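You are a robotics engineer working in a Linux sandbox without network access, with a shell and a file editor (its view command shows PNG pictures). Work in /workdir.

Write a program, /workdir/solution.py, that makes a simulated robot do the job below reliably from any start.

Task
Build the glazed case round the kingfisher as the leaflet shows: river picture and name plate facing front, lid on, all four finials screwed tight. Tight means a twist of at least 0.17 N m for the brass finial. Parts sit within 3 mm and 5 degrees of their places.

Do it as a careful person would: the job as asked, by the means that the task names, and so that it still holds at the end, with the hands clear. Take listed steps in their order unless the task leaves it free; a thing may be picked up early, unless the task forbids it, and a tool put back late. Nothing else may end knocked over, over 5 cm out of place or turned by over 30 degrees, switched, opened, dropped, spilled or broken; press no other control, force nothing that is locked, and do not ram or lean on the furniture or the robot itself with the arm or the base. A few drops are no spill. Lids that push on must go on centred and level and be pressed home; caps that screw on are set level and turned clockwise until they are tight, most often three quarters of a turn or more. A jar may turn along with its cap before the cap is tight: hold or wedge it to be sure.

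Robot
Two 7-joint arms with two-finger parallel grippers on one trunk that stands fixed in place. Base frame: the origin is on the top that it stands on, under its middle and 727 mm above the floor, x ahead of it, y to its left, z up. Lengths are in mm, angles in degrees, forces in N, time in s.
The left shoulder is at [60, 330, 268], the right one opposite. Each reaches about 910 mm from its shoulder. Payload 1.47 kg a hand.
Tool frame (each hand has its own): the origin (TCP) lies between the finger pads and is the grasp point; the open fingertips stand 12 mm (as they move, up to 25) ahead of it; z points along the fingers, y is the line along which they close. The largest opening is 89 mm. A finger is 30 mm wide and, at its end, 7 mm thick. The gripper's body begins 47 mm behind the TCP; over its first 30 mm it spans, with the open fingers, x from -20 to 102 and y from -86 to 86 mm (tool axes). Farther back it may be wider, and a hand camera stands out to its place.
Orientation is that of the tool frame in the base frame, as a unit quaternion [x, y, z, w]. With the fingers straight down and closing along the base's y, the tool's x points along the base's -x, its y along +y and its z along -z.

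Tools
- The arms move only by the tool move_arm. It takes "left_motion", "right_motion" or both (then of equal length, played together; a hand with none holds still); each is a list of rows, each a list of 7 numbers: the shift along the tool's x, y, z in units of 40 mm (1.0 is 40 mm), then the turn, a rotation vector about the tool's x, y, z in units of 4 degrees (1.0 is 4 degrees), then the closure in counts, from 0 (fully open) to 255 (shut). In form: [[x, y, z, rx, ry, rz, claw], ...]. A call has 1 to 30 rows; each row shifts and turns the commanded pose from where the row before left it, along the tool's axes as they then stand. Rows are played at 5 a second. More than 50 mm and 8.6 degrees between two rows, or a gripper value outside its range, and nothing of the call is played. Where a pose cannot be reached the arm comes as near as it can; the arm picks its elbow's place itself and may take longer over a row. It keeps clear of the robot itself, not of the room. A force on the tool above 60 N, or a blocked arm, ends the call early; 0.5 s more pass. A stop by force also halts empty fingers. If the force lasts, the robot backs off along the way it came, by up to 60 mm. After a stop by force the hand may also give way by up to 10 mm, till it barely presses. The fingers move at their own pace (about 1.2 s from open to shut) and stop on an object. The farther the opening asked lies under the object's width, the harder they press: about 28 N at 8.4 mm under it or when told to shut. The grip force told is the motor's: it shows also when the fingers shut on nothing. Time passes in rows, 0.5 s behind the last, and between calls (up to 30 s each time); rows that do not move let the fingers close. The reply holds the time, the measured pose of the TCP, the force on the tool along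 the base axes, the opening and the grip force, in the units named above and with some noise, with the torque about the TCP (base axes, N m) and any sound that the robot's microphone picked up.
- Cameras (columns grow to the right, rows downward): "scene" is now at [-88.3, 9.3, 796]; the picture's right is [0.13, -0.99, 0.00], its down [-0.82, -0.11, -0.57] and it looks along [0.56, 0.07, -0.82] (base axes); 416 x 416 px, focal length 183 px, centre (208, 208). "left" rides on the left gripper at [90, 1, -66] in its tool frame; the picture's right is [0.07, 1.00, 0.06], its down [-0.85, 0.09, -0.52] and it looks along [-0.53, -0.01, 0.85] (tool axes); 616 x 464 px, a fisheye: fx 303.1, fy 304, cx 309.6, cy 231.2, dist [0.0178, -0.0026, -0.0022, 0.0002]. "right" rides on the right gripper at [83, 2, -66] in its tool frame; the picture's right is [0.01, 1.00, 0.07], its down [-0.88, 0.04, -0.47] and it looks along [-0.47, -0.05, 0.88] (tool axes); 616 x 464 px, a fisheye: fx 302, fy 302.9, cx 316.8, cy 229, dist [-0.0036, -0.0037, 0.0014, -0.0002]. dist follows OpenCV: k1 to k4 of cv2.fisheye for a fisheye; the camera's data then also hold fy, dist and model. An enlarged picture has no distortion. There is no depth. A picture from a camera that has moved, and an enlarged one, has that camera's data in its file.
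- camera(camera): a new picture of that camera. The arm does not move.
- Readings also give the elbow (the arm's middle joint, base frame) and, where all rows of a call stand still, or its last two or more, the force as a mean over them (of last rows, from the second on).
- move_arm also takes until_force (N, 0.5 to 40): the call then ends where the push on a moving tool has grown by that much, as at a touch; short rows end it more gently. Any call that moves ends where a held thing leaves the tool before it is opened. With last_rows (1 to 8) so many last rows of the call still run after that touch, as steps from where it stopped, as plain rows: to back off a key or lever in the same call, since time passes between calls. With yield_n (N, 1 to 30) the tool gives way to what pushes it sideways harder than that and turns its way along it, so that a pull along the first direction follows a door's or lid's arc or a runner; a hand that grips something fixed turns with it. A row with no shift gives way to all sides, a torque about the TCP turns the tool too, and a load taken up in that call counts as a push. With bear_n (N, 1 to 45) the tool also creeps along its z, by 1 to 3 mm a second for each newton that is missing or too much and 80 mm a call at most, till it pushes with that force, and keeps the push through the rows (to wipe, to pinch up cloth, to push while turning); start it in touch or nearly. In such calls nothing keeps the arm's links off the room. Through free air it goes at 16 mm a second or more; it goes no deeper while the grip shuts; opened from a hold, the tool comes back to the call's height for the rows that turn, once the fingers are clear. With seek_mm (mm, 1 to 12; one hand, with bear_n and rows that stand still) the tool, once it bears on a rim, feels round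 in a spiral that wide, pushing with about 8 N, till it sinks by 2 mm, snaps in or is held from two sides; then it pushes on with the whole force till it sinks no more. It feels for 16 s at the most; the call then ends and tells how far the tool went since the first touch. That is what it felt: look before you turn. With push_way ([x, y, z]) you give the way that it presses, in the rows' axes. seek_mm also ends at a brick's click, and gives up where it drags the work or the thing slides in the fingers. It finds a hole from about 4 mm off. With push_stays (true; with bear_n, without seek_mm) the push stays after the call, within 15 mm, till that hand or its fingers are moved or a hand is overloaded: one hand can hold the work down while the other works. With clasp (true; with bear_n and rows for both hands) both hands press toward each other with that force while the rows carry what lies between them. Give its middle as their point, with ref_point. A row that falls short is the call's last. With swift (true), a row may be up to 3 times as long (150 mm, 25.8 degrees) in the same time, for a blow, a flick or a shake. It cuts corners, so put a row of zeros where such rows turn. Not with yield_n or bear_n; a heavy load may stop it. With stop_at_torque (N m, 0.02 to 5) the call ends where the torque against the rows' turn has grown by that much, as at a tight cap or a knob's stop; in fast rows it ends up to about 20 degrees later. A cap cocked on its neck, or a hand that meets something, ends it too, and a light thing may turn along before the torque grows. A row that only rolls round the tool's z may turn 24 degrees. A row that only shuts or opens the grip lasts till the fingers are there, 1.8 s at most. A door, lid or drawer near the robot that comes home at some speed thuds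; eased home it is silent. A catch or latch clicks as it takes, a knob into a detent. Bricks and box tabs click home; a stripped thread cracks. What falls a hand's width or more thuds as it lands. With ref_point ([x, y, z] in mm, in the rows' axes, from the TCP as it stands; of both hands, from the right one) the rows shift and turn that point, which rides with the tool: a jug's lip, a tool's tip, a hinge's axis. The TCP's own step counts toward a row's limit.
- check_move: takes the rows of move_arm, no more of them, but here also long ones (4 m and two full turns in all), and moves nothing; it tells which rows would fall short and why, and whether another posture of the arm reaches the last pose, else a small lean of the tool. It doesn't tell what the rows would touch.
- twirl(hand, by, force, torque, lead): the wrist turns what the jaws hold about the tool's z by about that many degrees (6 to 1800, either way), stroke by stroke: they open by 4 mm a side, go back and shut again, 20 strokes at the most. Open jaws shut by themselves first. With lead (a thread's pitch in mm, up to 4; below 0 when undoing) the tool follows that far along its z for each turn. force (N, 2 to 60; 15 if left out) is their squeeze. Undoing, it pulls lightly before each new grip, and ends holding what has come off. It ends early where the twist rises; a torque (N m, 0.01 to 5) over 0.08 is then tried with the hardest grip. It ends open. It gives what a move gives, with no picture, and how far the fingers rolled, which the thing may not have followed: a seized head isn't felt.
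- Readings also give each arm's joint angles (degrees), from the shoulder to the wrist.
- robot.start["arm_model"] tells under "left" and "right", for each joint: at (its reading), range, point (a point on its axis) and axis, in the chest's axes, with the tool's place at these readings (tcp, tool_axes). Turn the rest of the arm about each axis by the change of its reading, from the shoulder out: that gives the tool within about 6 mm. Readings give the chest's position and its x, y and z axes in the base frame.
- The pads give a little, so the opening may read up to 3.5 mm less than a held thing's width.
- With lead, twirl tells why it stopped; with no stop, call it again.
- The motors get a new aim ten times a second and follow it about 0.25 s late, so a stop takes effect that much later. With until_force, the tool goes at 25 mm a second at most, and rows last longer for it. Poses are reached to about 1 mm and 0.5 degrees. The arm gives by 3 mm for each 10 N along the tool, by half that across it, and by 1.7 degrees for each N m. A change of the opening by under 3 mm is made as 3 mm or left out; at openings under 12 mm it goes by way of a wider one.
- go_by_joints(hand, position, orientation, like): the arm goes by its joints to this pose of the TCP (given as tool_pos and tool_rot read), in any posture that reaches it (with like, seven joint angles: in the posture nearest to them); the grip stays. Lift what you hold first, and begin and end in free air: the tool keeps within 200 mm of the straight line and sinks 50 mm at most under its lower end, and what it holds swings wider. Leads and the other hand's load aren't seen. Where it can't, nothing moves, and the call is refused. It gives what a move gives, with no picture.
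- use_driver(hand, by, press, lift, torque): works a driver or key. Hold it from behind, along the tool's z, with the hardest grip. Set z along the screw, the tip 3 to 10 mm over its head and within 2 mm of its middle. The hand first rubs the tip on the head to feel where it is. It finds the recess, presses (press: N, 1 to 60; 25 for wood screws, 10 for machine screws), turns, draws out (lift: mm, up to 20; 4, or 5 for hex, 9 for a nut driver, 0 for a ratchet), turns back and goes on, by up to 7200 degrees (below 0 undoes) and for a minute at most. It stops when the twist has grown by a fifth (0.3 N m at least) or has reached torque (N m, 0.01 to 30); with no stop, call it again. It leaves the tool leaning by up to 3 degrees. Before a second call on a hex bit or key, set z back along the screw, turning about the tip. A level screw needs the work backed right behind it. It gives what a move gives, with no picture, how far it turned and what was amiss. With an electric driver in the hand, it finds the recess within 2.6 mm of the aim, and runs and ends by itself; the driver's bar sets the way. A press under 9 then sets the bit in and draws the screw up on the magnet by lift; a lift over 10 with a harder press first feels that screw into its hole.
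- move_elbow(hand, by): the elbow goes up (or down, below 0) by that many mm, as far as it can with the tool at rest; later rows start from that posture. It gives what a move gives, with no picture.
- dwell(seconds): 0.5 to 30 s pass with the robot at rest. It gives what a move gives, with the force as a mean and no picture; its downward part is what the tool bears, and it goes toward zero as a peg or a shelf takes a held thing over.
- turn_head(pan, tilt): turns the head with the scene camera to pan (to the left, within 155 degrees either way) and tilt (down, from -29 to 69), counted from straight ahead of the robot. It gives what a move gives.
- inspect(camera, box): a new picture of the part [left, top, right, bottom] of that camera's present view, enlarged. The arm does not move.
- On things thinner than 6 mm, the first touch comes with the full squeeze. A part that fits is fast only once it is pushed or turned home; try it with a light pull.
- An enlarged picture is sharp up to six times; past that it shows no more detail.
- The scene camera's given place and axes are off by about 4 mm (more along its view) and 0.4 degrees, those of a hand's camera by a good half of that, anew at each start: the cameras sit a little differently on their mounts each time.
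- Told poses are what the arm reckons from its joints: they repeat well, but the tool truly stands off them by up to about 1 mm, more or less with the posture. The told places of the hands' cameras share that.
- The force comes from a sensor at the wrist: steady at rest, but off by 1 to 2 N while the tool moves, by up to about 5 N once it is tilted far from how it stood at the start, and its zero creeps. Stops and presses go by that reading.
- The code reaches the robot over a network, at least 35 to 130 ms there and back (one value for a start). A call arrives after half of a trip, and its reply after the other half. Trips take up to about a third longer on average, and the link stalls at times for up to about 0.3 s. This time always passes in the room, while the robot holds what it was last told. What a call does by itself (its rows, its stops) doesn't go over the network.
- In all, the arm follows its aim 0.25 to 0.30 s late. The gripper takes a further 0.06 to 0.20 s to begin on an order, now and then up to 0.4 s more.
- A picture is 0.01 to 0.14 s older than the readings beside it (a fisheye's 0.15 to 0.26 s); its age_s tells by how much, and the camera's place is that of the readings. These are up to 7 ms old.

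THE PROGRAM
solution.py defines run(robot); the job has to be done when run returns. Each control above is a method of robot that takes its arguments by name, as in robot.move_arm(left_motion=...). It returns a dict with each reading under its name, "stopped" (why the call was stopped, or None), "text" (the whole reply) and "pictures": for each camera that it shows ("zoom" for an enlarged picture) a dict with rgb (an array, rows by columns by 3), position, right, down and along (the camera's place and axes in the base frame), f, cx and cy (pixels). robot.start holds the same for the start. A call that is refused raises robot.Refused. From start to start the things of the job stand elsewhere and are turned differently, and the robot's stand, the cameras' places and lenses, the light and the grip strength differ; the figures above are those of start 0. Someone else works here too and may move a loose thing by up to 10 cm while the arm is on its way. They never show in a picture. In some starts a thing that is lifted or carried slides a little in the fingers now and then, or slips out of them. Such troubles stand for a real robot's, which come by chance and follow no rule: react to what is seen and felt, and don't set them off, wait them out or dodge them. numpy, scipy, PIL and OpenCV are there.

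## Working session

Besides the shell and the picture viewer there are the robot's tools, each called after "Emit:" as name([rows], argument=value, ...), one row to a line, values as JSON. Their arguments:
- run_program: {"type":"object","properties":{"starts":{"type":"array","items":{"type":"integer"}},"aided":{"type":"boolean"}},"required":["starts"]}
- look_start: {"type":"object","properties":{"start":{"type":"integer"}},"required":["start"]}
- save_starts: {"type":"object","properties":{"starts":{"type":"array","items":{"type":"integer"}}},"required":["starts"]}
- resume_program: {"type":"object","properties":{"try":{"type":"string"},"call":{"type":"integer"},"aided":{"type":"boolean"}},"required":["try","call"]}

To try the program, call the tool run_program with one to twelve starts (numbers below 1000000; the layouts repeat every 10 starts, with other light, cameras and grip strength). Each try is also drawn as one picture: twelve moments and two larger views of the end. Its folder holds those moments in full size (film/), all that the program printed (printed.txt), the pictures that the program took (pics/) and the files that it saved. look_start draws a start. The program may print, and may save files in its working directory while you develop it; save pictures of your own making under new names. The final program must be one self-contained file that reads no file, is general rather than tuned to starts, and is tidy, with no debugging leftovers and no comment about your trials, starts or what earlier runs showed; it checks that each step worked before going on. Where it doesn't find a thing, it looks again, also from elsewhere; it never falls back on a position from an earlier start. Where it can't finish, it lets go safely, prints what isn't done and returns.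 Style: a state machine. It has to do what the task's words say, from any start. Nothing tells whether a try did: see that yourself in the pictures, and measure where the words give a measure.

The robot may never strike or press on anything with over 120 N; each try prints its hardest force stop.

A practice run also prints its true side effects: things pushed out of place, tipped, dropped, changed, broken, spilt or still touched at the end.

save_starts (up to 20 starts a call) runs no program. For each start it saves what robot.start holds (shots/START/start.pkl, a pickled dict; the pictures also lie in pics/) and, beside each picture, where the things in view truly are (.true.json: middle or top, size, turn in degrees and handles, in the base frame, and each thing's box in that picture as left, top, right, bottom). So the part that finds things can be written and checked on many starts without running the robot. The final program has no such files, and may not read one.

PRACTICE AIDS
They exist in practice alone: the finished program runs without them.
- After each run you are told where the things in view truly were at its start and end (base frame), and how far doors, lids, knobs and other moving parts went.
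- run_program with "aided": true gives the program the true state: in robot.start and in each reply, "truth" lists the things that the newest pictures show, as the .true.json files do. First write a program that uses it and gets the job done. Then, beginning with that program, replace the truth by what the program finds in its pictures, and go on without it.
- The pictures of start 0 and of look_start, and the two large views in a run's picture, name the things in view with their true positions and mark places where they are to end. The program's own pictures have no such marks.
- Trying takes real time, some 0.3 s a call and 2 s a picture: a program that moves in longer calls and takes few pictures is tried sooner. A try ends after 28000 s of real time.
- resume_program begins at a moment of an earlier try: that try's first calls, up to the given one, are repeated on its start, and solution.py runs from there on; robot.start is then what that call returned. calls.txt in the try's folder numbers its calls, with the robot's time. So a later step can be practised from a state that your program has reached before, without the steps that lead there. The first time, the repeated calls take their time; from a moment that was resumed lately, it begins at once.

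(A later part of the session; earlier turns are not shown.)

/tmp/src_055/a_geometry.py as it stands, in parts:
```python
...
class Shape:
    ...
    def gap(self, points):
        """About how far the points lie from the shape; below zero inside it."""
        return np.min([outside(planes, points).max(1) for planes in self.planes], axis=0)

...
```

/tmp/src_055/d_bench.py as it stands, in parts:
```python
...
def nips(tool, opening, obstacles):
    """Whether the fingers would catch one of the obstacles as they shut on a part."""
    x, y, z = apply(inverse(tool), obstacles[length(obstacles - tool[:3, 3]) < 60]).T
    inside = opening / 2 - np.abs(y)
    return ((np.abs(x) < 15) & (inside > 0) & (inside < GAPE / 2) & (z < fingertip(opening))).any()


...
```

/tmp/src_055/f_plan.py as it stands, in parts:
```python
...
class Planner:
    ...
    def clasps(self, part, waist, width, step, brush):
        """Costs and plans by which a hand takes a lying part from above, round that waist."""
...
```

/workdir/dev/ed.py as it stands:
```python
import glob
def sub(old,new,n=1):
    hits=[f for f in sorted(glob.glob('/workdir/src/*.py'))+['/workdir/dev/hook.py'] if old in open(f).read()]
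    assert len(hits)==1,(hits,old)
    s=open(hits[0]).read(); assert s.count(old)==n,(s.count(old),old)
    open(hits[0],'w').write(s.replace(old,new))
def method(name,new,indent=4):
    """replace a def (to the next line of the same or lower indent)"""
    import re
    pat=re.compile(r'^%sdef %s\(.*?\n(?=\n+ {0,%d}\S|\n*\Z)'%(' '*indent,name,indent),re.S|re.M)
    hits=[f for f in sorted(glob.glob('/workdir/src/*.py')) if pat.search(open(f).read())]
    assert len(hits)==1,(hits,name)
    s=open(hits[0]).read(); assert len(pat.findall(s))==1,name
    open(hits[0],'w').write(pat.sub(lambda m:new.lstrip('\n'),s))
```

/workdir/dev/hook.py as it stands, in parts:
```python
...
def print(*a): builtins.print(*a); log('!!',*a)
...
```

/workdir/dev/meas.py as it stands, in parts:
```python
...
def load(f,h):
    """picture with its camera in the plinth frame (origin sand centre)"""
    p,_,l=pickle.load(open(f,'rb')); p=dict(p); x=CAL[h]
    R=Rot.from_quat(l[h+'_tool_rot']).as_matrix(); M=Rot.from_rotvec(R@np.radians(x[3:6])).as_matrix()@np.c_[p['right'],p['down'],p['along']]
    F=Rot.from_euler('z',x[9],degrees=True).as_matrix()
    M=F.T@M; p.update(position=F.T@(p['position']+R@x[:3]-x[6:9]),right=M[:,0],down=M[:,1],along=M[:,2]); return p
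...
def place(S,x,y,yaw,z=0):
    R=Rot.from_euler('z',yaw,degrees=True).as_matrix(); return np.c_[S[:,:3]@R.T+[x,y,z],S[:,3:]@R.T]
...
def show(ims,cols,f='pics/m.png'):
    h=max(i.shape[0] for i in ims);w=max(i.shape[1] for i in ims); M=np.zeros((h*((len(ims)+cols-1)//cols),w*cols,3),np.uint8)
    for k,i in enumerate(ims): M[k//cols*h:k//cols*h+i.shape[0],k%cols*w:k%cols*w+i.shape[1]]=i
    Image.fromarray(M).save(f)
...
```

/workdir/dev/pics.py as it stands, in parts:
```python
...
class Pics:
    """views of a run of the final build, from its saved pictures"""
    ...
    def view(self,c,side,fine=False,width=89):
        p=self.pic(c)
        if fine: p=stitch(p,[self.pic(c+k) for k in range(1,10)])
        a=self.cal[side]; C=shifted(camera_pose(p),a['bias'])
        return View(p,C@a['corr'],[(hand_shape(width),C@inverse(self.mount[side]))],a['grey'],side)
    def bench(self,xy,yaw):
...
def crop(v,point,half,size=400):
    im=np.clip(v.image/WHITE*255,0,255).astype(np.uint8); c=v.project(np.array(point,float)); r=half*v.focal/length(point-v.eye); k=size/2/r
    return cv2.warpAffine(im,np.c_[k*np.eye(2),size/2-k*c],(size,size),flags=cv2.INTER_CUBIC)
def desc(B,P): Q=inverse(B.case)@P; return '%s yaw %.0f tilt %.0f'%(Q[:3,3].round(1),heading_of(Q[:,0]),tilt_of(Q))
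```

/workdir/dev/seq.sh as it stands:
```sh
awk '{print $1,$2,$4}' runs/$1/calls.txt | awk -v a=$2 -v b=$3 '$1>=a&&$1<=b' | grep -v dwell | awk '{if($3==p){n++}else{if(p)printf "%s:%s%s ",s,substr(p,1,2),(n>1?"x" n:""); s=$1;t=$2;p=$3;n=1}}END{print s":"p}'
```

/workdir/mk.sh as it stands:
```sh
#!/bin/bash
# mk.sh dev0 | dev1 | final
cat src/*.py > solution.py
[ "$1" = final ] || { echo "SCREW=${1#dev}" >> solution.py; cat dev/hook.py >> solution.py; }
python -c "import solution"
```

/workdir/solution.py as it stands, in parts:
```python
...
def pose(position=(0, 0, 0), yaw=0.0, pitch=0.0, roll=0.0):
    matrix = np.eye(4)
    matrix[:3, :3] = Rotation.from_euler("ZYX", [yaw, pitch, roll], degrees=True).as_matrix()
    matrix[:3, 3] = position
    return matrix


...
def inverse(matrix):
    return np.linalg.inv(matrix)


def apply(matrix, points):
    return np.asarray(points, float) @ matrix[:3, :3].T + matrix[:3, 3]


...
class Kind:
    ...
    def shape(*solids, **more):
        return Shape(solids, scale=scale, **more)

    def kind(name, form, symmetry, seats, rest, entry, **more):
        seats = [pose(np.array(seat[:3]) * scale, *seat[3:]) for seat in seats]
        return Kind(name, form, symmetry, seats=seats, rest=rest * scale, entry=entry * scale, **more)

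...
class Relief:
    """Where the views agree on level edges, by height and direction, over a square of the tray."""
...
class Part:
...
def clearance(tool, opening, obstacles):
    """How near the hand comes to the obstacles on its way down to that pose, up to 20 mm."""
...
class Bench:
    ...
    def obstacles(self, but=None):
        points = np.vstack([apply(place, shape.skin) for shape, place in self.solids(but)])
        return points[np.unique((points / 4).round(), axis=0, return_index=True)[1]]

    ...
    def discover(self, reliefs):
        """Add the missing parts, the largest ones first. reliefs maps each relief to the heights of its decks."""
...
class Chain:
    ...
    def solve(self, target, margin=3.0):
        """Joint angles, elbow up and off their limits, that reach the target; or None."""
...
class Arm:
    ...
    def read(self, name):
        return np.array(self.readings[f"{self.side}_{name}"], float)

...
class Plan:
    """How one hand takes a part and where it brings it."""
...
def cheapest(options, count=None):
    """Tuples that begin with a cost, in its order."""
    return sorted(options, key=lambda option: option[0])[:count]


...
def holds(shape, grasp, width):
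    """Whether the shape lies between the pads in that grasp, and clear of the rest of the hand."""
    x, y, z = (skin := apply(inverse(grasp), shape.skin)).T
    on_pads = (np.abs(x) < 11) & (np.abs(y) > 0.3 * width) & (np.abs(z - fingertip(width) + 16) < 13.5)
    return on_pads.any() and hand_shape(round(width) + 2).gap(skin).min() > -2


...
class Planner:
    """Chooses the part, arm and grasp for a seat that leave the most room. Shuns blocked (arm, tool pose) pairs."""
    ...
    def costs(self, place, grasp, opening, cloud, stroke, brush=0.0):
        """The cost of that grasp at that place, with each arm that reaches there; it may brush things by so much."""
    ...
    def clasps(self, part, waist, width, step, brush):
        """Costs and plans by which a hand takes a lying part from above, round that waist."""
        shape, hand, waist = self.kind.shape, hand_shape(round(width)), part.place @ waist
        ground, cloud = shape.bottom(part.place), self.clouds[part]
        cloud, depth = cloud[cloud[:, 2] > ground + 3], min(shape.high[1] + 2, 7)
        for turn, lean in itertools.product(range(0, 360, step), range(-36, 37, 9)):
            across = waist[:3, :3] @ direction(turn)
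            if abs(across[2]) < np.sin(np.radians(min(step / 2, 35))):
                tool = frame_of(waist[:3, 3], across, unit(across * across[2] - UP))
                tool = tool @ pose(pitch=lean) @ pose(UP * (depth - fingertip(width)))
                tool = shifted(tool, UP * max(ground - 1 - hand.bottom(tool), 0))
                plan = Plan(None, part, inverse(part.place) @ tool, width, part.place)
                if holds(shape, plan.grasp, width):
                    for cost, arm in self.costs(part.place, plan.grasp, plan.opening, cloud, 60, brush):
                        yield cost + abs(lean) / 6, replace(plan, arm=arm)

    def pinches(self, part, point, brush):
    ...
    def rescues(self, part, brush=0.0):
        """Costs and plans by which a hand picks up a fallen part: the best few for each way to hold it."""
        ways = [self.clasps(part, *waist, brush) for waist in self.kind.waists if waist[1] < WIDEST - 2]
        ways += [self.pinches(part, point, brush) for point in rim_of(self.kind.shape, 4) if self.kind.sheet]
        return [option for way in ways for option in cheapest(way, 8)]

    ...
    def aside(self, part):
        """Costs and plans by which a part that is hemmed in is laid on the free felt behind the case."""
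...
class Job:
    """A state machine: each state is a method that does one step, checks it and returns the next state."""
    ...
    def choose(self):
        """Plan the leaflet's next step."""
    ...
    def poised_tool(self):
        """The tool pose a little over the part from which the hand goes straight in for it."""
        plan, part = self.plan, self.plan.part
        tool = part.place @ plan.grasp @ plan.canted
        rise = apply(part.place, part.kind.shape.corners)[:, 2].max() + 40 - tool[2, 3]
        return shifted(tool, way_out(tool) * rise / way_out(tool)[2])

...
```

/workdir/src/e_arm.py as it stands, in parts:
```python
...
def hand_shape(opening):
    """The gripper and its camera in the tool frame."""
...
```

Emit:
run_program(starts=[200,201,202,203,205,207,208,209])

```text
start 200: the program ran to its end; ended at 1310 s after 2050 calls; force stops 0; side effects: none; picture: runs/055_start200/film.png
truly, at the start (base frame, mm): case plinth middle [525.0, 31.0, 88.0], turned 58.0 degrees; grooved pillar middle [460.0, -137.0, 64.0], turned -18.0 degrees; grooved pillar middle [451.0, -173.0, 64.0], turned 106.0 degrees; grooved pillar middle [407.0, -124.0, 64.0], turned 135.0 degrees; grooved pillar middle [390.0, -159.0, 64.0], turned -119.0 degrees; painted backdrop middle [261.0, -78.0, 66.0], turned 58.0 degrees; narrow pane middle [263.0, -206.0, 66.0], turned 58.0 degrees; narrow pane middle [326.0, -246.0, 66.0], turned 58.0 degrees; wide pane middle [340.0, -84.0, 66.0], turned 58.0 degrees; kingfisher middle [666.0, 146.0, 63.0], turned 58.0 degrees; reed tuft middle [713.0, 221.0, 53.0], turned 19.0 degrees; river pebble middle [748.0, 276.0, 20.0], turned -65.0 degrees; kingfisher name plate middle [398.0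, -286.0, 19.0], turned -122.0 degrees; case lid middle [551.0, 313.0, 24.0], turned 58.0 degrees; brass finial middle [596.0, 193.0, 14.0], turned 88.0 degrees; brass finial middle [631.0, 232.0, 14.0], turned -64.0 degrees
truly, at the end (base frame, mm): case plinth middle [525.0, 31.0, 88.0], turned 58.0 degrees; grooved pillar middle [460.0, -137.0, 64.0], turned -18.0 degrees; grooved pillar middle [451.0, -173.0, 64.0], turned 106.0 degrees; grooved pillar middle [407.0, -124.0, 64.0], turned 135.0 degrees; grooved pillar middle [390.0, -159.0, 64.0], turned -119.0 degrees; painted backdrop middle [261.0, -78.0, 66.0], turned 58.0 degrees; narrow pane middle [263.0, -206.0, 66.0], turned 58.0 degrees; narrow pane middle [326.0, -246.0, 66.0], turned 58.0 degrees; wide pane middle [340.0, -84.0, 66.0], turned 58.0 degrees; kingfisher middle [476.0, 115.0, 25.0], turned 133.0 degrees; reed tuft middle [528.0, 89.0, 75.0], turned 60.0 degrees; river pebble middle [507.0, -4.0, 42.0], turned -139.0 degrees; kingfisher name plate middle [579.0, -3.0, 42.0], turned 58.0 degrees; case lid middle [551.0, 313.0, 24.0], turned 58.0 degrees; brass finial middle [596.0, 193.0, 14.0], turned 88.0 degrees; brass finial middle [631.0, 232.0, 14.0], turned -64.0 degrees
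carry: the part slipped out of the fingers
choose: no hand can take the kingfisher to its place
choose: no hand can take the kingfisher to its place
choose: no hand can take the kingfisher to its place
choose: no hand can take the kingfisher to its place
choose: no hand can take the kingfisher to its place
choose: no hand can take the kingfisher to its place
choose: no hand can take the kingfisher to its place
choose: no hand can take the kingfisher to its place
choose: no hand can take the kingfisher to its place
choose: no hand can take the kingfisher to its place
choose: no hand can take the kingfisher to its place
choose: no hand can take the kingfisher to its place
Not done: kingfisher x 1, pillar x 4, backdrop x 1, wide pane x 1, narrow pane x 2, lid x 1, finial x 4

start 201: the program ran to its end; ended at 2274 s after 1187 calls; force stops 0; side effects: none; picture: runs/055_start201/film.png
truly, at the start (base frame, mm): case plinth middle [451.0, -5.0, 92.0], turned 37.0 degrees; grooved pillar middle [331.0, -140.0, 67.0], turned 130.0 degrees; grooved pillar middle [302.0, -178.0, 67.0], turned -144.0 degrees; grooved pillar middle [291.0, -109.0, 67.0], turned 124.0 degrees; grooved pillar middle [248.0, -163.0, 67.0], turned -15.0 degrees; painted backdrop middle [159.0, -13.0, 69.0], turned 37.0 degrees; narrow pane middle [114.0, -137.0, 69.0], turned 37.0 degrees; narrow pane middle [160.0, -198.0, 69.0], turned 37.0 degrees; wide pane middle [232.0, -48.0, 69.0], turned 37.0 degrees; kingfisher middle [629.0, 54.0, 66.0], turned 37.0 degrees; reed tuft middle [701.0, 109.0, 56.0], turned -52.0 degrees; river pebble middle [755.0, 149.0, 22.0], turned -162.0 degrees; kingfisher name plate middle [214.0, -263.0, 21.0], turned -145.0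 degrees; case lid middle [579.0, 256.0, 26.0], turned 37.0 degrees; brass finial middle [584.0, 98.0, 16.0], turned -129.0 degrees; brass finial middle [611.0, 125.0, 16.0], turned -34.0 degrees
truly, at the end (base frame, mm): case plinth middle [448.0, -1.0, 92.0], turned 37.0 degrees; grooved pillar middle [350.0, -5.0, 99.0], turned -143.0 degrees; grooved pillar middle [409.0, -84.0, 99.0], turned -144.0 degrees; grooved pillar middle [479.0, 94.0, 99.0], turned 36.0 degrees; grooved pillar middle [539.0, 13.0, 99.0], turned 37.0 degrees; painted backdrop middle [414.0, 45.0, 101.0], turned 37.0 degrees; narrow pane middle [509.0, 53.0, 101.0], turned 127.0 degrees; narrow pane middle [379.0, -44.0, 101.0], turned 127.0 degrees; wide pane middle [474.0, -35.0, 101.0], turned 36.0 degrees; kingfisher middle [442.0, 3.0, 85.0], turned 37.0 degrees; reed tuft middle [472.0, 52.0, 78.0], turned 59.0 degrees; river pebble middle [419.0, -29.0, 45.0], turned 122.0 degrees; kingfisher name plate middle [488.0, -54.0, 44.0], turned 36.0 degrees; case lid middle [444.0, 4.0, 179.0], turned 37.0 degrees; brass finial middle [349.0, -5.0, 184.0], turned -52.0 degrees; brass finial middle [409.0, -84.0, 184.0], turned -12.0 degrees
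The case is built and all four finials are tight.

start 202: the program ran to its end; ended at 2281 s after 1165 calls; force stops 0; side effects: none; picture: runs/055_start202/film.png
truly, at the start (base frame, mm): case plinth middle [535.0, -4.0, 88.0], turned 54.0 degrees; grooved pillar middle [451.0, -179.0, 64.0], turned -118.0 degrees; grooved pillar middle [418.0, -217.0, 64.0], turned 58.0 degrees; grooved pillar middle [422.0, -136.0, 64.0], turned 148.0 degrees; grooved pillar middle [386.0, -184.0, 64.0], turned 119.0 degrees; painted backdrop middle [343.0, -106.0, 66.0], turned 54.0 degrees; narrow pane middle [257.0, -222.0, 66.0], turned 54.0 degrees; narrow pane middle [317.0, -266.0, 66.0], turned 54.0 degrees; wide pane middle [264.0, -94.0, 66.0], turned 54.0 degrees; kingfisher middle [684.0, 100.0, 63.0], turned 54.0 degrees; reed tuft middle [736.0, 171.0, 53.0], turned 17.0 degrees; river pebble middle [775.0, 224.0, 20.0], turned 2.0 degrees; kingfisher name plate middle [385.0, -311.0, 19.0], turned -126.0 degrees; case lid middle [581.0, 275.0, 24.0], turned 54.0 degrees; brass finial middle [628.0, 126.0, 14.0], turned -109.0 degrees; brass finial middle [659.0, 172.0, 14.0], turned -97.0 degrees
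truly, at the end (base frame, mm): case plinth middle [531.0, 0.0, 88.0], turned 53.0 degrees; grooved pillar middle [611.0, 38.0, 95.0], turned -127.0 degrees; grooved pillar middle [439.0, -31.0, 95.0], turned 53.0 degrees; grooved pillar middle [534.0, 96.0, 95.0], turned 52.0 degrees; grooved pillar middle [516.0, -88.0, 95.0], turned -127.0 degrees; painted backdrop middle [487.0, 33.0, 97.0], turned 53.0 degrees; narrow pane middle [573.0, 67.0, 97.0], turned -37.0 degrees; narrow pane middle [478.0, -59.0, 97.0], turned -37.0 degrees; wide pane middle [563.0, -25.0, 97.0], turned 53.0 degrees; kingfisher middle [523.0, 1.0, 82.0], turned 53.0 degrees; reed tuft middle [539.0, 56.0, 75.0], turned 129.0 degrees; river pebble middle [511.0, -34.0, 42.0], turned -79.0 degrees; kingfisher name plate middle [583.0, -39.0, 42.0], turned 53.0 degrees; case lid middle [526.0, 4.0, 173.0], turned 53.0 degrees; brass finial middle [439.0, -30.0, 178.0], turned -73.0 degrees; brass finial middle [611.0, 39.0, 178.0], turned -64.0 degrees
The case is built and all four finials are tight.

start 203: the program ran to its end; ended at 2302 s after 1191 calls; force stops 0; side effects: none; picture: runs/055_start203/film.png
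truly, at the start (base frame, mm): case plinth middle [456.0, 20.0, 88.0], turned 39.0 degrees; grooved pillar middle [342.0, -144.0, 64.0], turned -153.0 degrees; grooved pillar middle [287.0, -189.0, 64.0], turned -102.0 degrees; grooved pillar middle [322.0, -98.0, 64.0], turned -154.0 degrees; grooved pillar middle [275.0, -111.0, 64.0], turned 77.0 degrees; painted backdrop middle [239.0, -32.0, 66.0], turned 39.0 degrees; narrow pane middle [124.0, -126.0, 66.0], turned 39.0 degrees; narrow pane middle [173.0, -186.0, 66.0], turned 39.0 degrees; wide pane middle [164.0, -1.0, 66.0], turned 39.0 degrees; kingfisher middle [630.0, 87.0, 63.0], turned 39.0 degrees; reed tuft middle [701.0, 144.0, 52.0], turned -152.0 degrees; river pebble middle [752.0, 187.0, 18.0], turned 150.0 degrees; kingfisher name plate middle [230.0, -248.0, 18.0], turned -141.0 degrees; case lid middle [572.0, 286.0, 22.0], turned 39.0 degrees; brass finial middle [553.0, 151.0, 12.0], turned 114.0 degrees; brass finial middle [630.0, 176.0, 12.0], turned -147.0 degrees
truly, at the end (base frame, mm): case plinth middle [453.0, 22.0, 88.0], turned 38.0 degrees; grooved pillar middle [415.0, -61.0, 95.0], turned -142.0 degrees; grooved pillar middle [354.0, 17.0, 95.0], turned -53.0 degrees; grooved pillar middle [543.0, 39.0, 95.0], turned 128.0 degrees; grooved pillar middle [482.0, 118.0, 95.0], turned 128.0 degrees; painted backdrop middle [419.0, 68.0, 97.0], turned 38.0 degrees; narrow pane middle [513.0, 79.0, 97.0], turned -52.0 degrees; narrow pane middle [385.0, -21.0, 97.0], turned -52.0 degrees; wide pane middle [479.0, -10.0, 97.0], turned 38.0 degrees; kingfisher middle [446.0, 27.0, 82.0], turned 38.0 degrees; reed tuft middle [476.0, 76.0, 75.0], turned -44.0 degrees; river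 pebble middle [424.0, -5.0, 41.0], turned 68.0 degrees; kingfisher name plate middle [494.0, -29.0, 41.0], turned 38.0 degrees; case lid middle [449.0, 28.0, 175.0], turned 38.0 degrees; brass finial middle [543.0, 40.0, 181.0], turned 94.0 degrees; brass finial middle [481.0, 118.0, 181.0], turned -121.0 degrees
The case is built and all four finials are tight.

start 205: the program ran to its end; ended at 2944 s after 1800 calls; force stops 0; side effects: none; picture: runs/055_start205/film.png
truly, at the start (base frame, mm): case plinth middle [436.0, 48.0, 91.0], turned 46.0 degrees; grooved pillar middle [362.0, -121.0, 67.0], turned -127.0 degrees; grooved pillar middle [306.0, -137.0, 67.0], turned -112.0 degrees; grooved pillar middle [316.0, -80.0, 67.0], turned 62.0 degrees; grooved pillar middle [266.0, -110.0, 67.0], turned -71.0 degrees; painted backdrop middle [233.0, -27.0, 69.0], turned 46.0 degrees; narrow pane middle [132.0, -130.0, 69.0], turned 46.0 degrees; narrow pane middle [186.0, -182.0, 69.0], turned 46.0 degrees; wide pane middle [157.0, -5.0, 69.0], turned 46.0 degrees; kingfisher middle [597.0, 131.0, 66.0], turned 46.0 degrees; reed tuft middle [658.0, 195.0, 56.0], turned -90.0 degrees; river pebble middle [704.0, 242.0, 23.0], turned 55.0 degrees; kingfisher name plate middle [248.0, -235.0, 23.0], turned -134.0 degrees; case lid middle [519.0, 317.0, 27.0], turned 46.0 degrees; brass finial middle [544.0, 177.0, 17.0], turned -32.0 degrees; brass finial middle [563.0, 208.0, 17.0], turned 5.0 degrees
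truly, at the end (base frame, mm): case plinth middle [432.0, 50.0, 91.0], turned 47.0 degrees; grooved pillar middle [337.0, 31.0, 98.0], turned -45.0 degrees; grooved pillar middle [516.0, 79.0, 98.0], turned -43.0 degrees; grooved pillar middle [446.0, 146.0, 98.0], turned 47.0 degrees; grooved pillar middle [407.0, -35.0, 98.0], turned -44.0 degrees; painted backdrop middle [392.0, 88.0, 100.0], turned 47.0 degrees; narrow pane middle [481.0, 112.0, 100.0], turned -44.0 degrees; narrow pane middle [372.0, -3.0, 100.0], turned -43.0 degrees; wide pane middle [462.0, 22.0, 100.0], turned 47.0 degrees; kingfisher middle [425.0, 53.0, 85.0], turned 47.0 degrees; reed tuft middle [446.0, 105.0, 78.0], turned 80.0 degrees; river pebble middle [407.0, 19.0, 46.0], turned 9.0 degrees; kingfisher name plate middle [478.0, 6.0, 45.0], turned 46.0 degrees; case lid middle [427.0, 54.0, 175.0], turned 46.0 degrees; brass finial middle [337.0, 31.0, 181.0], turned -126.0 degrees; brass finial middle [407.0, -36.0, 181.0], turned -69.0 degrees
carry: the part slipped out of the fingers
approach: the finial is not where it was
carry: the part slipped out of the fingers
The case is built and all four finials are tight.

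start 207: the program ran to its end; ended at 2280 s after 1188 calls; force stops 0; side effects: none; picture: runs/055_start207/film.png
truly, at the start (base frame, mm): case plinth middle [445.0, 30.0, 90.0], turned 44.0 degrees; grooved pillar middle [356.0, -125.0, 67.0], turned -136.0 degrees; grooved pillar middle [331.0, -162.0, 67.0], turned 99.0 degrees; grooved pillar middle [310.0, -99.0, 67.0], turned -125.0 degrees; grooved pillar middle [271.0, -124.0, 67.0], turned 16.0 degrees; painted backdrop middle [240.0, -39.0, 68.0], turned 44.0 degrees; narrow pane middle [138.0, -140.0, 68.0], turned 44.0 degrees; narrow pane middle [189.0, -193.0, 68.0], turned 44.0 degrees; wide pane middle [165.0, -16.0, 68.0], turned 44.0 degrees; kingfisher middle [608.0, 108.0, 65.0], turned 44.0 degrees; reed tuft middle [671.0, 170.0, 55.0], turned 32.0 degrees; river pebble middle [718.0, 215.0, 23.0], turned 31.0 degrees; kingfisher name plate middle [250.0, -248.0, 22.0], turned -136.0 degrees; case lid middle [535.0, 296.0, 26.0], turned 44.0 degrees; brass finial middle [559.0, 162.0, 17.0], turned 159.0 degrees; brass finial middle [602.0, 188.0, 17.0], turned -10.0 degrees
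truly, at the end (base frame, mm): case plinth middle [442.0, 32.0, 90.0], turned 44.0 degrees; grooved pillar middle [414.0, -52.0, 97.0], turned -136.0 degrees; grooved pillar middle [347.0, 17.0, 97.0], turned 134.0 degrees; grooved pillar middle [527.0, 57.0, 97.0], turned -45.0 degrees; grooved pillar middle [461.0, 127.0, 97.0], turned 44.0 degrees; painted backdrop middle [405.0, 72.0, 99.0], turned 44.0 degrees; narrow pane middle [494.0, 92.0, 99.0], turned 134.0 degrees; narrow pane middle [381.0, -18.0, 99.0], turned -46.0 degrees; wide pane middle [470.0, 3.0, 99.0], turned 44.0 degrees; kingfisher middle [435.0, 35.0, 84.0], turned 45.0 degrees; reed tuft middle [459.0, 87.0, 77.0], turned 71.0 degrees; river pebble middle [417.0, 2.0, 45.0], turned -134.0 degrees; kingfisher name plate middle [487.0, -14.0, 44.0], turned 44.0 degrees; case lid middle [437.0, 37.0, 175.0], turned 44.0 degrees; brass finial middle [460.0, 127.0, 180.0], turned 138.0 degrees; brass finial middle [527.0, 57.0, 180.0], turned 0.0 degrees
The case is built and all four finials are tight.

start 208: the program ran to its end; ended at 2368 s after 1345 calls; force stops 0; side effects: none; picture: runs/055_start208/film.png
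truly, at the start (base frame, mm): case plinth middle [466.0, 7.0, 87.0], turned 48.0 degrees; grooved pillar middle [386.0, -151.0, 64.0], turned -132.0 degrees; grooved pillar middle [335.0, -218.0, 64.0], turned -47.0 degrees; grooved pillar middle [342.0, -111.0, 64.0], turned -132.0 degrees; grooved pillar middle [301.0, -179.0, 64.0], turned -87.0 degrees; painted backdrop middle [266.0, -73.0, 66.0], turned 48.0 degrees; narrow pane middle [169.0, -178.0, 66.0], turned 48.0 degrees; narrow pane middle [224.0, -228.0, 66.0], turned 48.0 degrees; wide pane middle [190.0, -53.0, 66.0], turned 48.0 degrees; kingfisher middle [623.0, 95.0, 63.0], turned 42.0 degrees; reed tuft middle [683.0, 159.0, 53.0], turned 3.0 degrees; river pebble middle [726.0, 207.0, 20.0], turned -99.0 degrees; kingfisher name plate middle [287.0, -280.0, 20.0], turned -132.0 degrees; case lid middle [540.0, 277.0, 24.0], turned 48.0 degrees; brass finial middle [569.0, 120.0, 14.0], turned 23.0 degrees; brass finial middle [601.0, 190.0, 14.0], turned -118.0 degrees
truly, at the end (base frame, mm): case plinth middle [465.0, 9.0, 87.0], turned 47.0 degrees; grooved pillar middle [548.0, 38.0, 94.0], turned -42.0 degrees; grooved pillar middle [441.0, -76.0, 94.0], turned 45.0 degrees; grooved pillar middle [478.0, 104.0, 94.0], turned -133.0 degrees; grooved pillar middle [370.0, -10.0, 94.0], turned -42.0 degrees; painted backdrop middle [424.0, 47.0, 96.0], turned 47.0 degrees; narrow pane middle [513.0, 71.0, 96.0], turned 136.0 degrees; narrow pane middle [406.0, -42.0, 96.0], turned -43.0 degrees; wide pane middle [494.0, -19.0, 96.0], turned 47.0 degrees; kingfisher middle [458.0, 12.0, 81.0], turned 46.0 degrees; reed tuft middle [479.0, 64.0, 75.0], turned 114.0 degrees; river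 pebble middle [440.0, -22.0, 42.0], turned 98.0 degrees; kingfisher name plate middle [511.0, -34.0, 42.0], turned 47.0 degrees; case lid middle [460.0, 14.0, 171.0], turned 47.0 degrees; brass finial middle [370.0, -10.0, 177.0], turned 112.0 degrees; brass finial middle [478.0, 104.0, 177.0], turned 48.0 degrees
lift: the part slipped out of the fingers
The case is built and all four finials are tight.

start 209: the program ran to its end; ended at 2563 s after 2825 calls; force stops 0; side effects: none; picture: runs/055_start209/film.png
truly, at the start (base frame, mm): case plinth middle [538.0, 124.0, 87.0], turned 76.0 degrees; grooved pillar middle [540.0, -74.0, 63.0], turned -115.0 degrees; grooved pillar middle [527.0, -143.0, 63.0], turned -13.0 degrees; grooved pillar middle [498.0, -53.0, 63.0], turned -87.0 degrees; grooved pillar middle [471.0, -99.0, 63.0], turned -39.0 degrees; painted backdrop middle [324.0, -63.0, 65.0], turned 76.0 degrees; narrow pane middle [366.0, -184.0, 65.0], turned 76.0 degrees; narrow pane middle [438.0, -202.0, 65.0], turned 76.0 degrees; wide pane middle [400.0, -44.0, 65.0], turned 76.0 degrees; kingfisher middle [635.0, 277.0, 62.0], turned 76.0 degrees; reed tuft middle [656.0, 363.0, 51.0], turned 155.0 degrees; river pebble middle [671.0, 426.0, 19.0], turned -143.0 degrees; kingfisher name plate middle [519.0, -216.0, 18.0], turned -104.0 degrees; case lid middle [473.0, 398.0, 22.0], turned 76.0 degrees; brass finial middle [578.0, 266.0, 13.0], turned -52.0 degrees; brass finial middle [573.0, 337.0, 13.0], turned 76.0 degrees
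truly, at the end (base frame, mm): case plinth middle [538.0, 123.0, 87.0], turned 76.0 degrees; grooved pillar middle [597.0, 191.0, 93.0], turned -102.0 degrees; grooved pillar middle [465.0, 60.0, 93.0], turned 75.0 degrees; grooved pillar middle [559.0, 37.0, 93.0], turned 75.0 degrees; grooved pillar middle [503.0, 214.0, 93.0], turned 77.0 degrees; painted backdrop middle [485.0, 137.0, 95.0], turned 76.0 degrees; narrow pane middle [364.0, 271.0, 1.0], turned 168.0 degrees; narrow pane middle [551.0, 202.0, 95.0], turned 166.0 degrees; wide pane middle [579.0, 114.0, 95.0], turned 76.0 degrees; kingfisher middle [531.0, 123.0, 80.0], turned 76.0 degrees; reed tuft middle [524.0, 179.0, 74.0], turned -27.0 degrees; river pebble middle [532.0, 84.0, 41.0], turned 178.0 degrees; kingfisher name plate middle [601.0, 108.0, 40.0], turned 76.0 degrees; case lid middle [473.0, 398.0, 22.0], turned 76.0 degrees; brass finial middle [578.0, 266.0, 13.0], turned -52.0 degrees; brass finial middle [573.0, 337.0, 13.0], turned 76.0 degrees
align: the reed tuft sits so askew that the hand has no room at its seat
lift: the part slipped out of the fingers
lift: the part slipped out of the fingers
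pick: the fingers missed the narrow pane
hand_over: stopped in row 2 (left hand): the held thing left the tool; the commanded pose is now the measured one
choose: no hand can take the narrow pane to its place
choose: no hand can take the narrow pane to its place
choose: no hand can take the narrow pane to its place
choose: no hand can take the narrow pane to its place
pick: the hand met something on its way to the narrow pane
pick: the part slipped out of the fingers
recover: stopped in row 3 (left hand): the held thing left the tool; the commanded pose is now the measured one
choose: no hand can take the narrow pane to its place
pick: the fingers missed the narrow pane
pick: the fingers missed the narrow pane
choose: no hand can take the narrow pane to its place
Not done: narrow pane x 1, lid x 1, finial x 4
```

```bash
cd /workdir; nproc; ls -l --time-style=full-iso runs/055_start*/film.png | awk '{print $7,$9}'; cp solution.py /tmp/solution_055.py; bash dev/seq.sh 055_start200 255 330; echo; bash dev/seq.sh 055_start209 1 2825 | sed 's/[0-9]*:go [0-9]*:inx10 //g' | cut -c1500-6000
cat > /tmp/a200.py <<'E'
import os; os.environ['OMP_NUM_THREADS']=os.environ['OPENBLAS_NUM_THREADS']='1'
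exec(open('dev/pics.py').read())
P=Pics('055_start200'); F=P.fines; print(F[:22])
ims=[crop(P.view(c,'left',True),(476,115,25),130,450) for c in F[16:20]]
P=Pics('055_start209'); F=P.fines; print(len(F),F[8::12])
show(ims,4,'/tmp/m200.png')
E
python /tmp/a200.py
```

```text
2
00:00:00.000000000 runs/055_start200/film.png
00:00:00.000000000 runs/055_start201/film.png
00:00:00.000000000 runs/055_start202/film.png
00:00:00.000000000 runs/055_start203/film.png
00:00:00.000000000 runs/055_start205/film.png
00:00:00.000000000 runs/055_start207/film.png
00:00:00.000000000 runs/055_start208/film.png
00:00:00.000000000 runs/055_start209/film.png
255:inx2 257:mox6 264:inx3 267:go 268:mo 269:go 271:in 272:mo 274:in 275:mox9 284:go 285:mo 286:gox2 289:inx10 299:go 301:inx10 311:go 313:inx10 323:go 325:inspect

6:mox9 915:gox2 918:inx10 964:gox2 967:inx10 1013:gox2 1016:inx10 1062:go 1063:mo 1064:go 1066:in 1067:mo 1069:in 1070:mox8 1078:gox2 1081:inx3 1085:mo 1087:inx3 1090:mox7 1098:inx3 1101:go 1102:mo 1103:go 1105:in 1106:mo 1108:in 1109:mox11 1120:gox2 1123:inx10 1169:gox2 1172:inx10 1218:gox2 1221:inx10 1267:gox2 1270:in 1271:mo 1273:in 1274:mox5 1279:gox3 1283:inx2 1286:go 1287:mo 1288:gox2 1291:inx2 1294:mox3 1297:gox3 1301:inx10 1347:gox2 1350:inx10 1396:gox2 1399:inx10 1445:gox2 1448:inx10 1494:gox2 1497:inx10 1543:gox2 1546:inx10 1592:gox2 1595:inx10 1641:gox2 1644:inx10 1690:gox2 1693:inx10 1739:gox2 1742:inx10 1788:gox2 1791:inx10 1837:gox2 1840:inx10 1886:gox2 1889:inx10 1935:gox2 1938:inx10 1984:gox2 1987:inx10 2033:go 2034:mo 2035:go 2037:in 2038:mo 2040:in 2041:mox4 2045:gox2 2048:inx10 2094:gox2 2097:inx10 2143:gox2 2146:inx10 2192:gox2 2195:in 2196:mo 2198:in 2199:mox7 2206:gox2 2209:inx10 2255:gox2 2258:inx10 2304:gox2 2307:inx10 2353:gox2 2356:inx10 2402:gox2 2405:inx10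 2451:gox2 2454:inx10 2500:go 2501:mo 2502:go 2504:in 2505:mo 2507:in 2508:mox9 2517:gox2 2520:inx10 2566:gox2 2569:inx10 2615:gox2 2618:inx10 2664:gox2 2667:in 2668:mo 2670:in 2671:mox7 2678:gox2 2681:inx10 2727:gox2 2730:inx10 2776:gox2 2779:inx10 2825:go_by_joints
055_start200 1570 1570
[52, 64, 76, 88, 101, 113, 125, 137, 289, 301, 313, 325, 338, 350, 362, 374, 387, 399, 411, 423, 436, 448]
055_start209 1921 1921
176 [264, 599, 918, 1123, 1301, 1448, 1595, 1742, 1889, 2048, 2209, 2356, 2520, 2681]
```

View /tmp/m200.png

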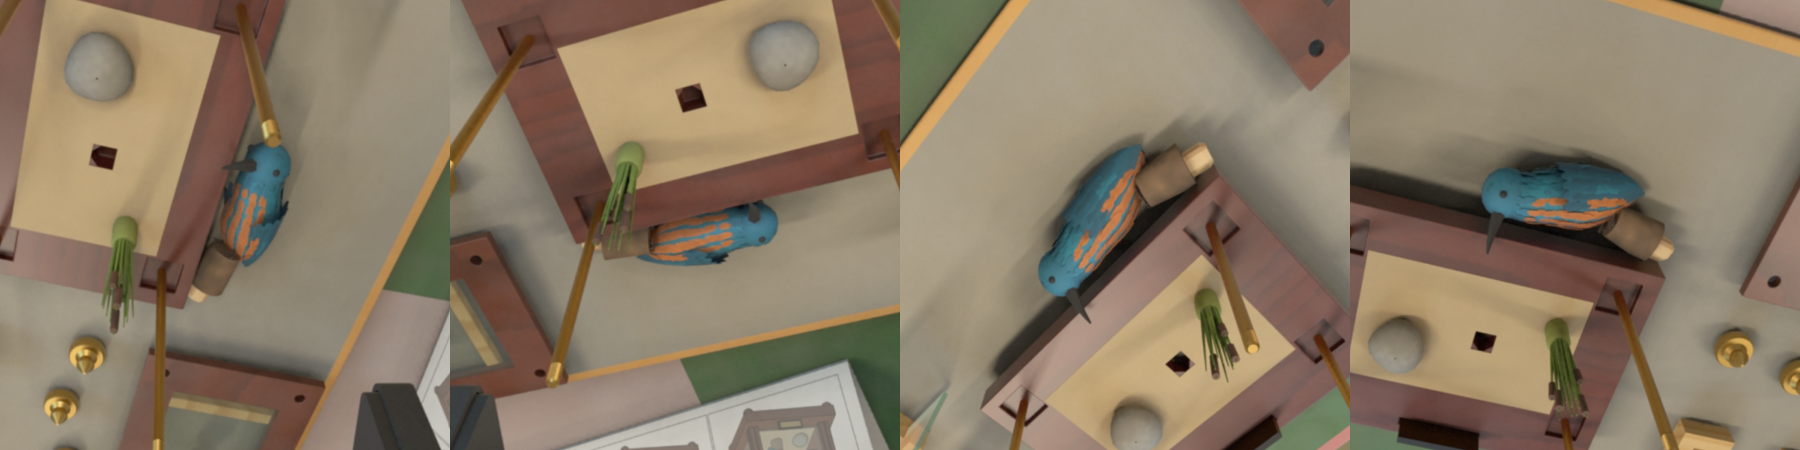

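Emit:
save_starts(starts=[200])

```text
shots/200: start.pkl, pics/000_scene.true.json, pics/000_right.true.json, pics/000_left.true.json
```

```bash
cd /workdir; grep -H "^sim " runs/*/printed.txt | awk '{split($1,a,"/"); if ($2>1700) printf "%s:%s/%s ",a[2],$2,$4}'; ls -l --time-style=full-iso -d runs/055* runs/052* | awk '{print $7,$9}'
```

```text
019_start45:1898/3588 023_start46:2444/4398 023_start58:2583/4722 023_start7:2742/4830 024_start65:1751/2820 027_start41:2258/4482 027_start57:2258/4353 027_start63:2176/4262 027_start65:2355/4768 028_start100:2006/4638 028_start101:2008/4550 028_start102:2042/4394 028_start103:1909/4288 028_start105:2040/4780 028_start108:2086/4410 028_start116:2096/4811 029_start102:2236/4151 029_start106:2473/5049 029_start107:3049/5876 029_start109:2104/4197 029_start119:1804/3602 029_start120:1944/3770 029_start121:1728/3275 038_start122:1720/3165 038_start123:1951/3756 038_start126:1776/3257 038_start127:1956/3660 038_start128:2114/3653 038_start129:1845/3394 039_start132:1731/3168 039_start133:2212/4009 039_start135:1999/3919 039_start136:1840/3394 039_start137:1805/3547 039_start138:1732/3092 039_start139:1860/3538 043_start140:1808/3525 043_start142:1734/3450 043_start143:1844/3683 043_start145:1786/3618 043_start146:1758/3388 043_start147:1980/3750 044_start149:1832/758 046_start155:1865/2781 046_start158:1834/2749 047_start170:1872/2890 22:50:32.983162851 runs/052_start191
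05:23:24.880157074 runs/052_start192
22:58:21.903182629 runs/052_start193
23:00:24.443187798 runs/052_start195
22:58:23.311182689 runs/052_start196
22:59:40.311185936 runs/052_start197
22:48:54.067158679 runs/052_start199
07:05:14.268414758 runs/055_start200
07:48:48.604525026 runs/055_start201
07:48:49.260525054 runs/055_start202
07:54:34.028539596 runs/055_start203
08:17:59.520598877 runs/055_start205
07:53:18.312536402 runs/055_start207
07:56:21.580544132 runs/055_start208
07:37:20.996496024 runs/055_start209
```

```bash
cd /workdir && python - <<'E'
exec(open('dev/ed.py').read())
sub('''        """Costs and plans by which a hand takes a lying part from above, round that waist."""
''','''        """Costs and plans by which a hand takes a lying part from above, round that waist.

        Where it may brush things it may also come down off centre, so that one finger eases the part off a wall.
        """
''')
sub('''                plan = Plan(None, part, inverse(part.place) @ tool, width, part.place)
                if holds(shape, plan.grasp, width):
                    for cost, arm in self.costs(part.place, plan.grasp, plan.opening, cloud, 60, brush):
                        yield cost + abs(lean) / 6, replace(plan, arm=arm)
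''','''                grasp = inverse(part.place) @ tool
                for shift in shifts if holds(shape, grasp, width) else ():
                    plan = Plan(None, part, grasp @ pose((0, shift, 0)), width, part.place)
                    for cost, arm in self.costs(part.place, plan.grasp, plan.opening, cloud, 60, brush):
                        yield cost + abs(lean) / 6 + 5 * abs(shift), replace(plan, arm=arm)
''')
sub('''        cloud, depth = cloud[cloud[:, 2] > ground + 3], min(shape.high[1] + 2, 7)
''','''        cloud, depth = cloud[cloud[:, 2] > ground + 3], min(shape.high[1] + 2, 7)
        shifts = (0, -3.5, 3.5, -7, 7) if brush and not self.kind.flat else [0]
''')
E
./mk.sh final; python dev/unused.py; awk 'length>120' solution.py
cat > /tmp/b200.py <<'E'
import os; os.environ['OMP_NUM_THREADS']=os.environ['OPENBLAS_NUM_THREADS']='1'
exec(open('dev/pics.py').read())
P=Pics('055_start200'); B=P.bench((525,31),58); F=P.fines
J=Job(type('R',(),dict(start=pickle.load(open('shots/200/start.pkl','rb'))))); J.bench=B
B.kinds=B.kinds[:4]; B.parts=[Part(k,B.case@k.seats[0],k.seats[0]) for k in B.kinds[:3]]
B.discover({Relief([P.view(c,'right',True) for c in F[16:20]],B.trays[1],220):(0,)}); q=B.parts[-1]; print(q.kind.name,desc(B,q.place),flush=True)
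t=time.time(); L=Planner(B,J.arms,q.kind,q.kind.seats[0],[]); C=L.clouds[q]
R=L.rescues(q,2.5); print(len(R),time.time()-t,flush=True)
for c,p in cheapest(R,4): print('%.0f'%c,p.arm.side,p.width,desc(B,q.place@p.grasp),'room',clearance(q.place@p.grasp,p.opening,C),apply(inverse(p.grasp),min(q.kind.waists,key=lambda w:abs(w[1]-p.width))[0][:3,3]))
L.rescues=lambda *a,**k: R
print([(round(c),p.arm.side,desc(B,p.aside)) for c,p in cheapest(L.aside(q),2)])
E
timeout 120 python /tmp/b200.py
```

```text
fn run
055_start200 1570 1570
kingfisher [90.8 79.  16.2] yaw 76 tilt 90
0 0.8846604824066162
[]
```

```bash
cd /workdir && sed -i '/^t=time.time/,$d' /tmp/b200.py && cat >> /tmp/b200.py <<'E'
pickle.dump(q.place,open('/tmp/q200.pkl','wb'))
L=Planner(B,J.arms,q.kind,q.kind.seats[0],[]); out=[]
def costs(place,grasp,opening,cloud,stroke,brush=0):
    tool=place@grasp; hand=hand_shape(round(opening)); pts=apply(inverse(tool),cloud); k=hand.gap(pts).argmin()
    out.append((-round(clearance(tool,opening,cloud),1),bool(nips(tool,opening,cloud)),desc(B,tool),pts[k].round(),apply(inverse(B.case),cloud[k]).round())); return ()
L.costs=costs
for w in q.kind.waists:
    out.clear(); list(L.clasps(q,*w,2.5)); print('waist',w[1],len(out),desc(B,q.place@w[0]))
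    for o in cheapest(out,4): print('  ',o)
E
timeout 100 python /tmp/b200.py
```

```text
055_start200 1570 1570
kingfisher [90.8 79.  16.2] yaw 76 tilt 90
waist 10.713965312824588 0 [106.2  75.2  16.3] yaw 76 tilt 90
waist 24.78186759314209 85 [92.6 78.6 16.2] yaw 76 tilt 90
   (np.float64(4.9), True, '[96.2 70.1 32.7] yaw 167 tilt 162', array([  1., -21.,  -2.]), array([91., 49., 35.]))
   (np.float64(5.1), True, '[104.2  82.6  30.5] yaw -13 tilt 144', array([ 3., 22.,  2.]), array([101.,  61.,  26.]))
   (np.float64(5.1), True, '[104.2  82.6  30.5] yaw 167 tilt 144', array([ -3., -22.,   2.]), array([101.,  61.,  26.]))
   (np.float64(5.4), True, '[97.  73.5 32.7] yaw -13 tilt 162', array([ 4., 24., -4.]), array([96., 49., 35.]))
waist 33.07354509611068 90 [39.2 91.6 15.8] yaw 107 tilt 75
   (np.float64(3.9), False, '[36.  97.2 33. ] yaw 5 tilt 170', array([-5., 30., -4.]), array([34., 67., 35.]))
   (np.float64(3.9), False, '[36.  97.2 33. ] yaw -175 tilt 170', array([  5., -30.,  -4.]), array([34., 67., 35.]))
   (np.float64(4.1), False, '[33.4 97.  32.4] yaw 4 tilt 162', array([-5., 29., -6.]), array([30., 67., 35.]))
   (np.float64(4.1), False, '[33.4 97.  32.4] yaw -176 tilt 162', array([  5., -29.,  -6.]), array([30., 67., 35.]))
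```

```bash
cd /workdir && python - <<'E'
exec(open('dev/ed.py').read())
sub('''it may also come down off centre, so that one finger eases the part off a wall.''','''it may also come in aslant and off centre, to get a finger between part and wall.''')
sub('''(0, -3.5, 3.5, -7, 7) if brush''','''(0, -3.5, 3.5) if brush''')
sub('''np.sin(np.radians(min(step / 2, 35))):''','''np.sin(np.radians(35 if brush else min(step / 2, 35))):''')
sub('''abs(lean) / 6 + 5 * abs(shift),''','''abs(lean) / 6 + 5 * abs(shift) + 15 * brush * abs(across[2]),''')
E
./mk.sh final; python dev/unused.py; awk 'length>120' solution.py
sed -i '/^L=Planner/,$d' /tmp/b200.py && cat >> /tmp/b200.py <<'E'
t=time.time(); J.choose(); p=J.plan; C=B.obstacles(q); print(time.time()-t)
print(p.arm.side,p.width,desc(B,q.place@p.grasp),'room',clearance(q.place@p.grasp,p.opening,C),'aside',desc(B,p.aside),'poised',desc(B,J.poised_tool()),p.arm.chain.solve(J.poised_tool()))
q.place=p.aside; J.choose(); p=J.plan; print('then',p.arm.side,'relay' if p.relay else 'other')
E
timeout 100 python /tmp/b200.py; sed -n '/def clasps/,/def pinches/p' solution.py
```

```text
fn run
                        yield cost + abs(lean) / 6 + 5 * abs(shift) + 15 * brush * abs(across[2]), replace(plan, arm=arm)
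055_start200 1570 1570
kingfisher [90.8 79.  16.2] yaw 76 tilt 90
4.695729970932007
left 33.07354509611068 [ 44.1 102.1  28.2] yaw 1 tilt 137 room -0.4794333471046457 aside [ 45.9 135.3  24.8] yaw 76 tilt 90 poised [ 32.1 141.6  87.5] yaw 1 tilt 137 [ 24.97  -4.64   0.   154.52 109.84  22.74 -13.03]
then right relay
    def clasps(self, part, waist, width, step, brush):
        """Costs and plans by which a hand takes a lying part from above, round that waist.

        Where it may brush things it may also come in aslant and off centre, to get a finger between part and wall.
        """
        shape, hand, waist = self.kind.shape, hand_shape(round(width)), part.place @ waist
        ground, cloud = shape.bottom(part.place), self.clouds[part]
        cloud, depth = cloud[cloud[:, 2] > ground + 3], min(shape.high[1] + 2, 7)
        shifts = (0, -3.5, 3.5) if brush and not self.kind.flat else [0]
        for turn, lean in itertools.product(range(0, 360, step), range(-36, 37, 9)):
            across = waist[:3, :3] @ direction(turn)
            if abs(across[2]) < np.sin(np.radians(35 if brush else min(step / 2, 35))):
                tool = frame_of(waist[:3, 3], across, unit(across * across[2] - UP))
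                tool = tool @ pose(pitch=lean) @ pose(UP * (depth - fingertip(width)))
                tool = shifted(tool, UP * max(ground - 1 - hand.bottom(tool), 0))
                grasp = inverse(part.place) @ tool
                for shift in shifts if holds(shape, grasp, width) else ():
                    plan = Plan(None, part, grasp @ pose((0, shift, 0)), width, part.place)
                    for cost, arm in self.costs(part.place, plan.grasp, plan.opening, cloud, 60, brush):
                        yield cost + abs(lean) / 6 + 5 * abs(shift) + 15 * brush * abs(across[2]), replace(plan, arm=arm)

    def pinches(self, part, point, brush):
```

```bash
cd /workdir && python - <<'E'
exec(open('dev/ed.py').read())
sub('''                    for cost, arm in self.costs(part.place, plan.grasp, plan.opening, cloud, 60, brush):
                        yield cost + abs(lean) / 6 + 5 * abs(shift) + 15 * brush * abs(across[2]), replace(plan, arm=arm)
''','''                    askew = abs(lean) / 6 + 5 * abs(shift) + 15 * brush * abs(across[2])
                    for cost, arm in self.costs(part.place, plan.grasp, plan.opening, cloud, 60, brush):
                        yield cost + askew, replace(plan, arm=arm)
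''')
E
./mk.sh final; python dev/unused.py; awk 'length>120' solution.py; timeout 60 python /tmp/b200.py | tail -n 2 | cut -c1-120; cp solution.py /tmp/solution_056.py; rm -rf /tmp/src_056; cp -r src /tmp/src_056
```

```text
fn run
left 33.07354509611068 [ 44.1 102.1  28.2] yaw 1 tilt 137 room -0.4794333471046457 aside [ 45.9 135.3  24.8] yaw 76 tilt
then right relay
```

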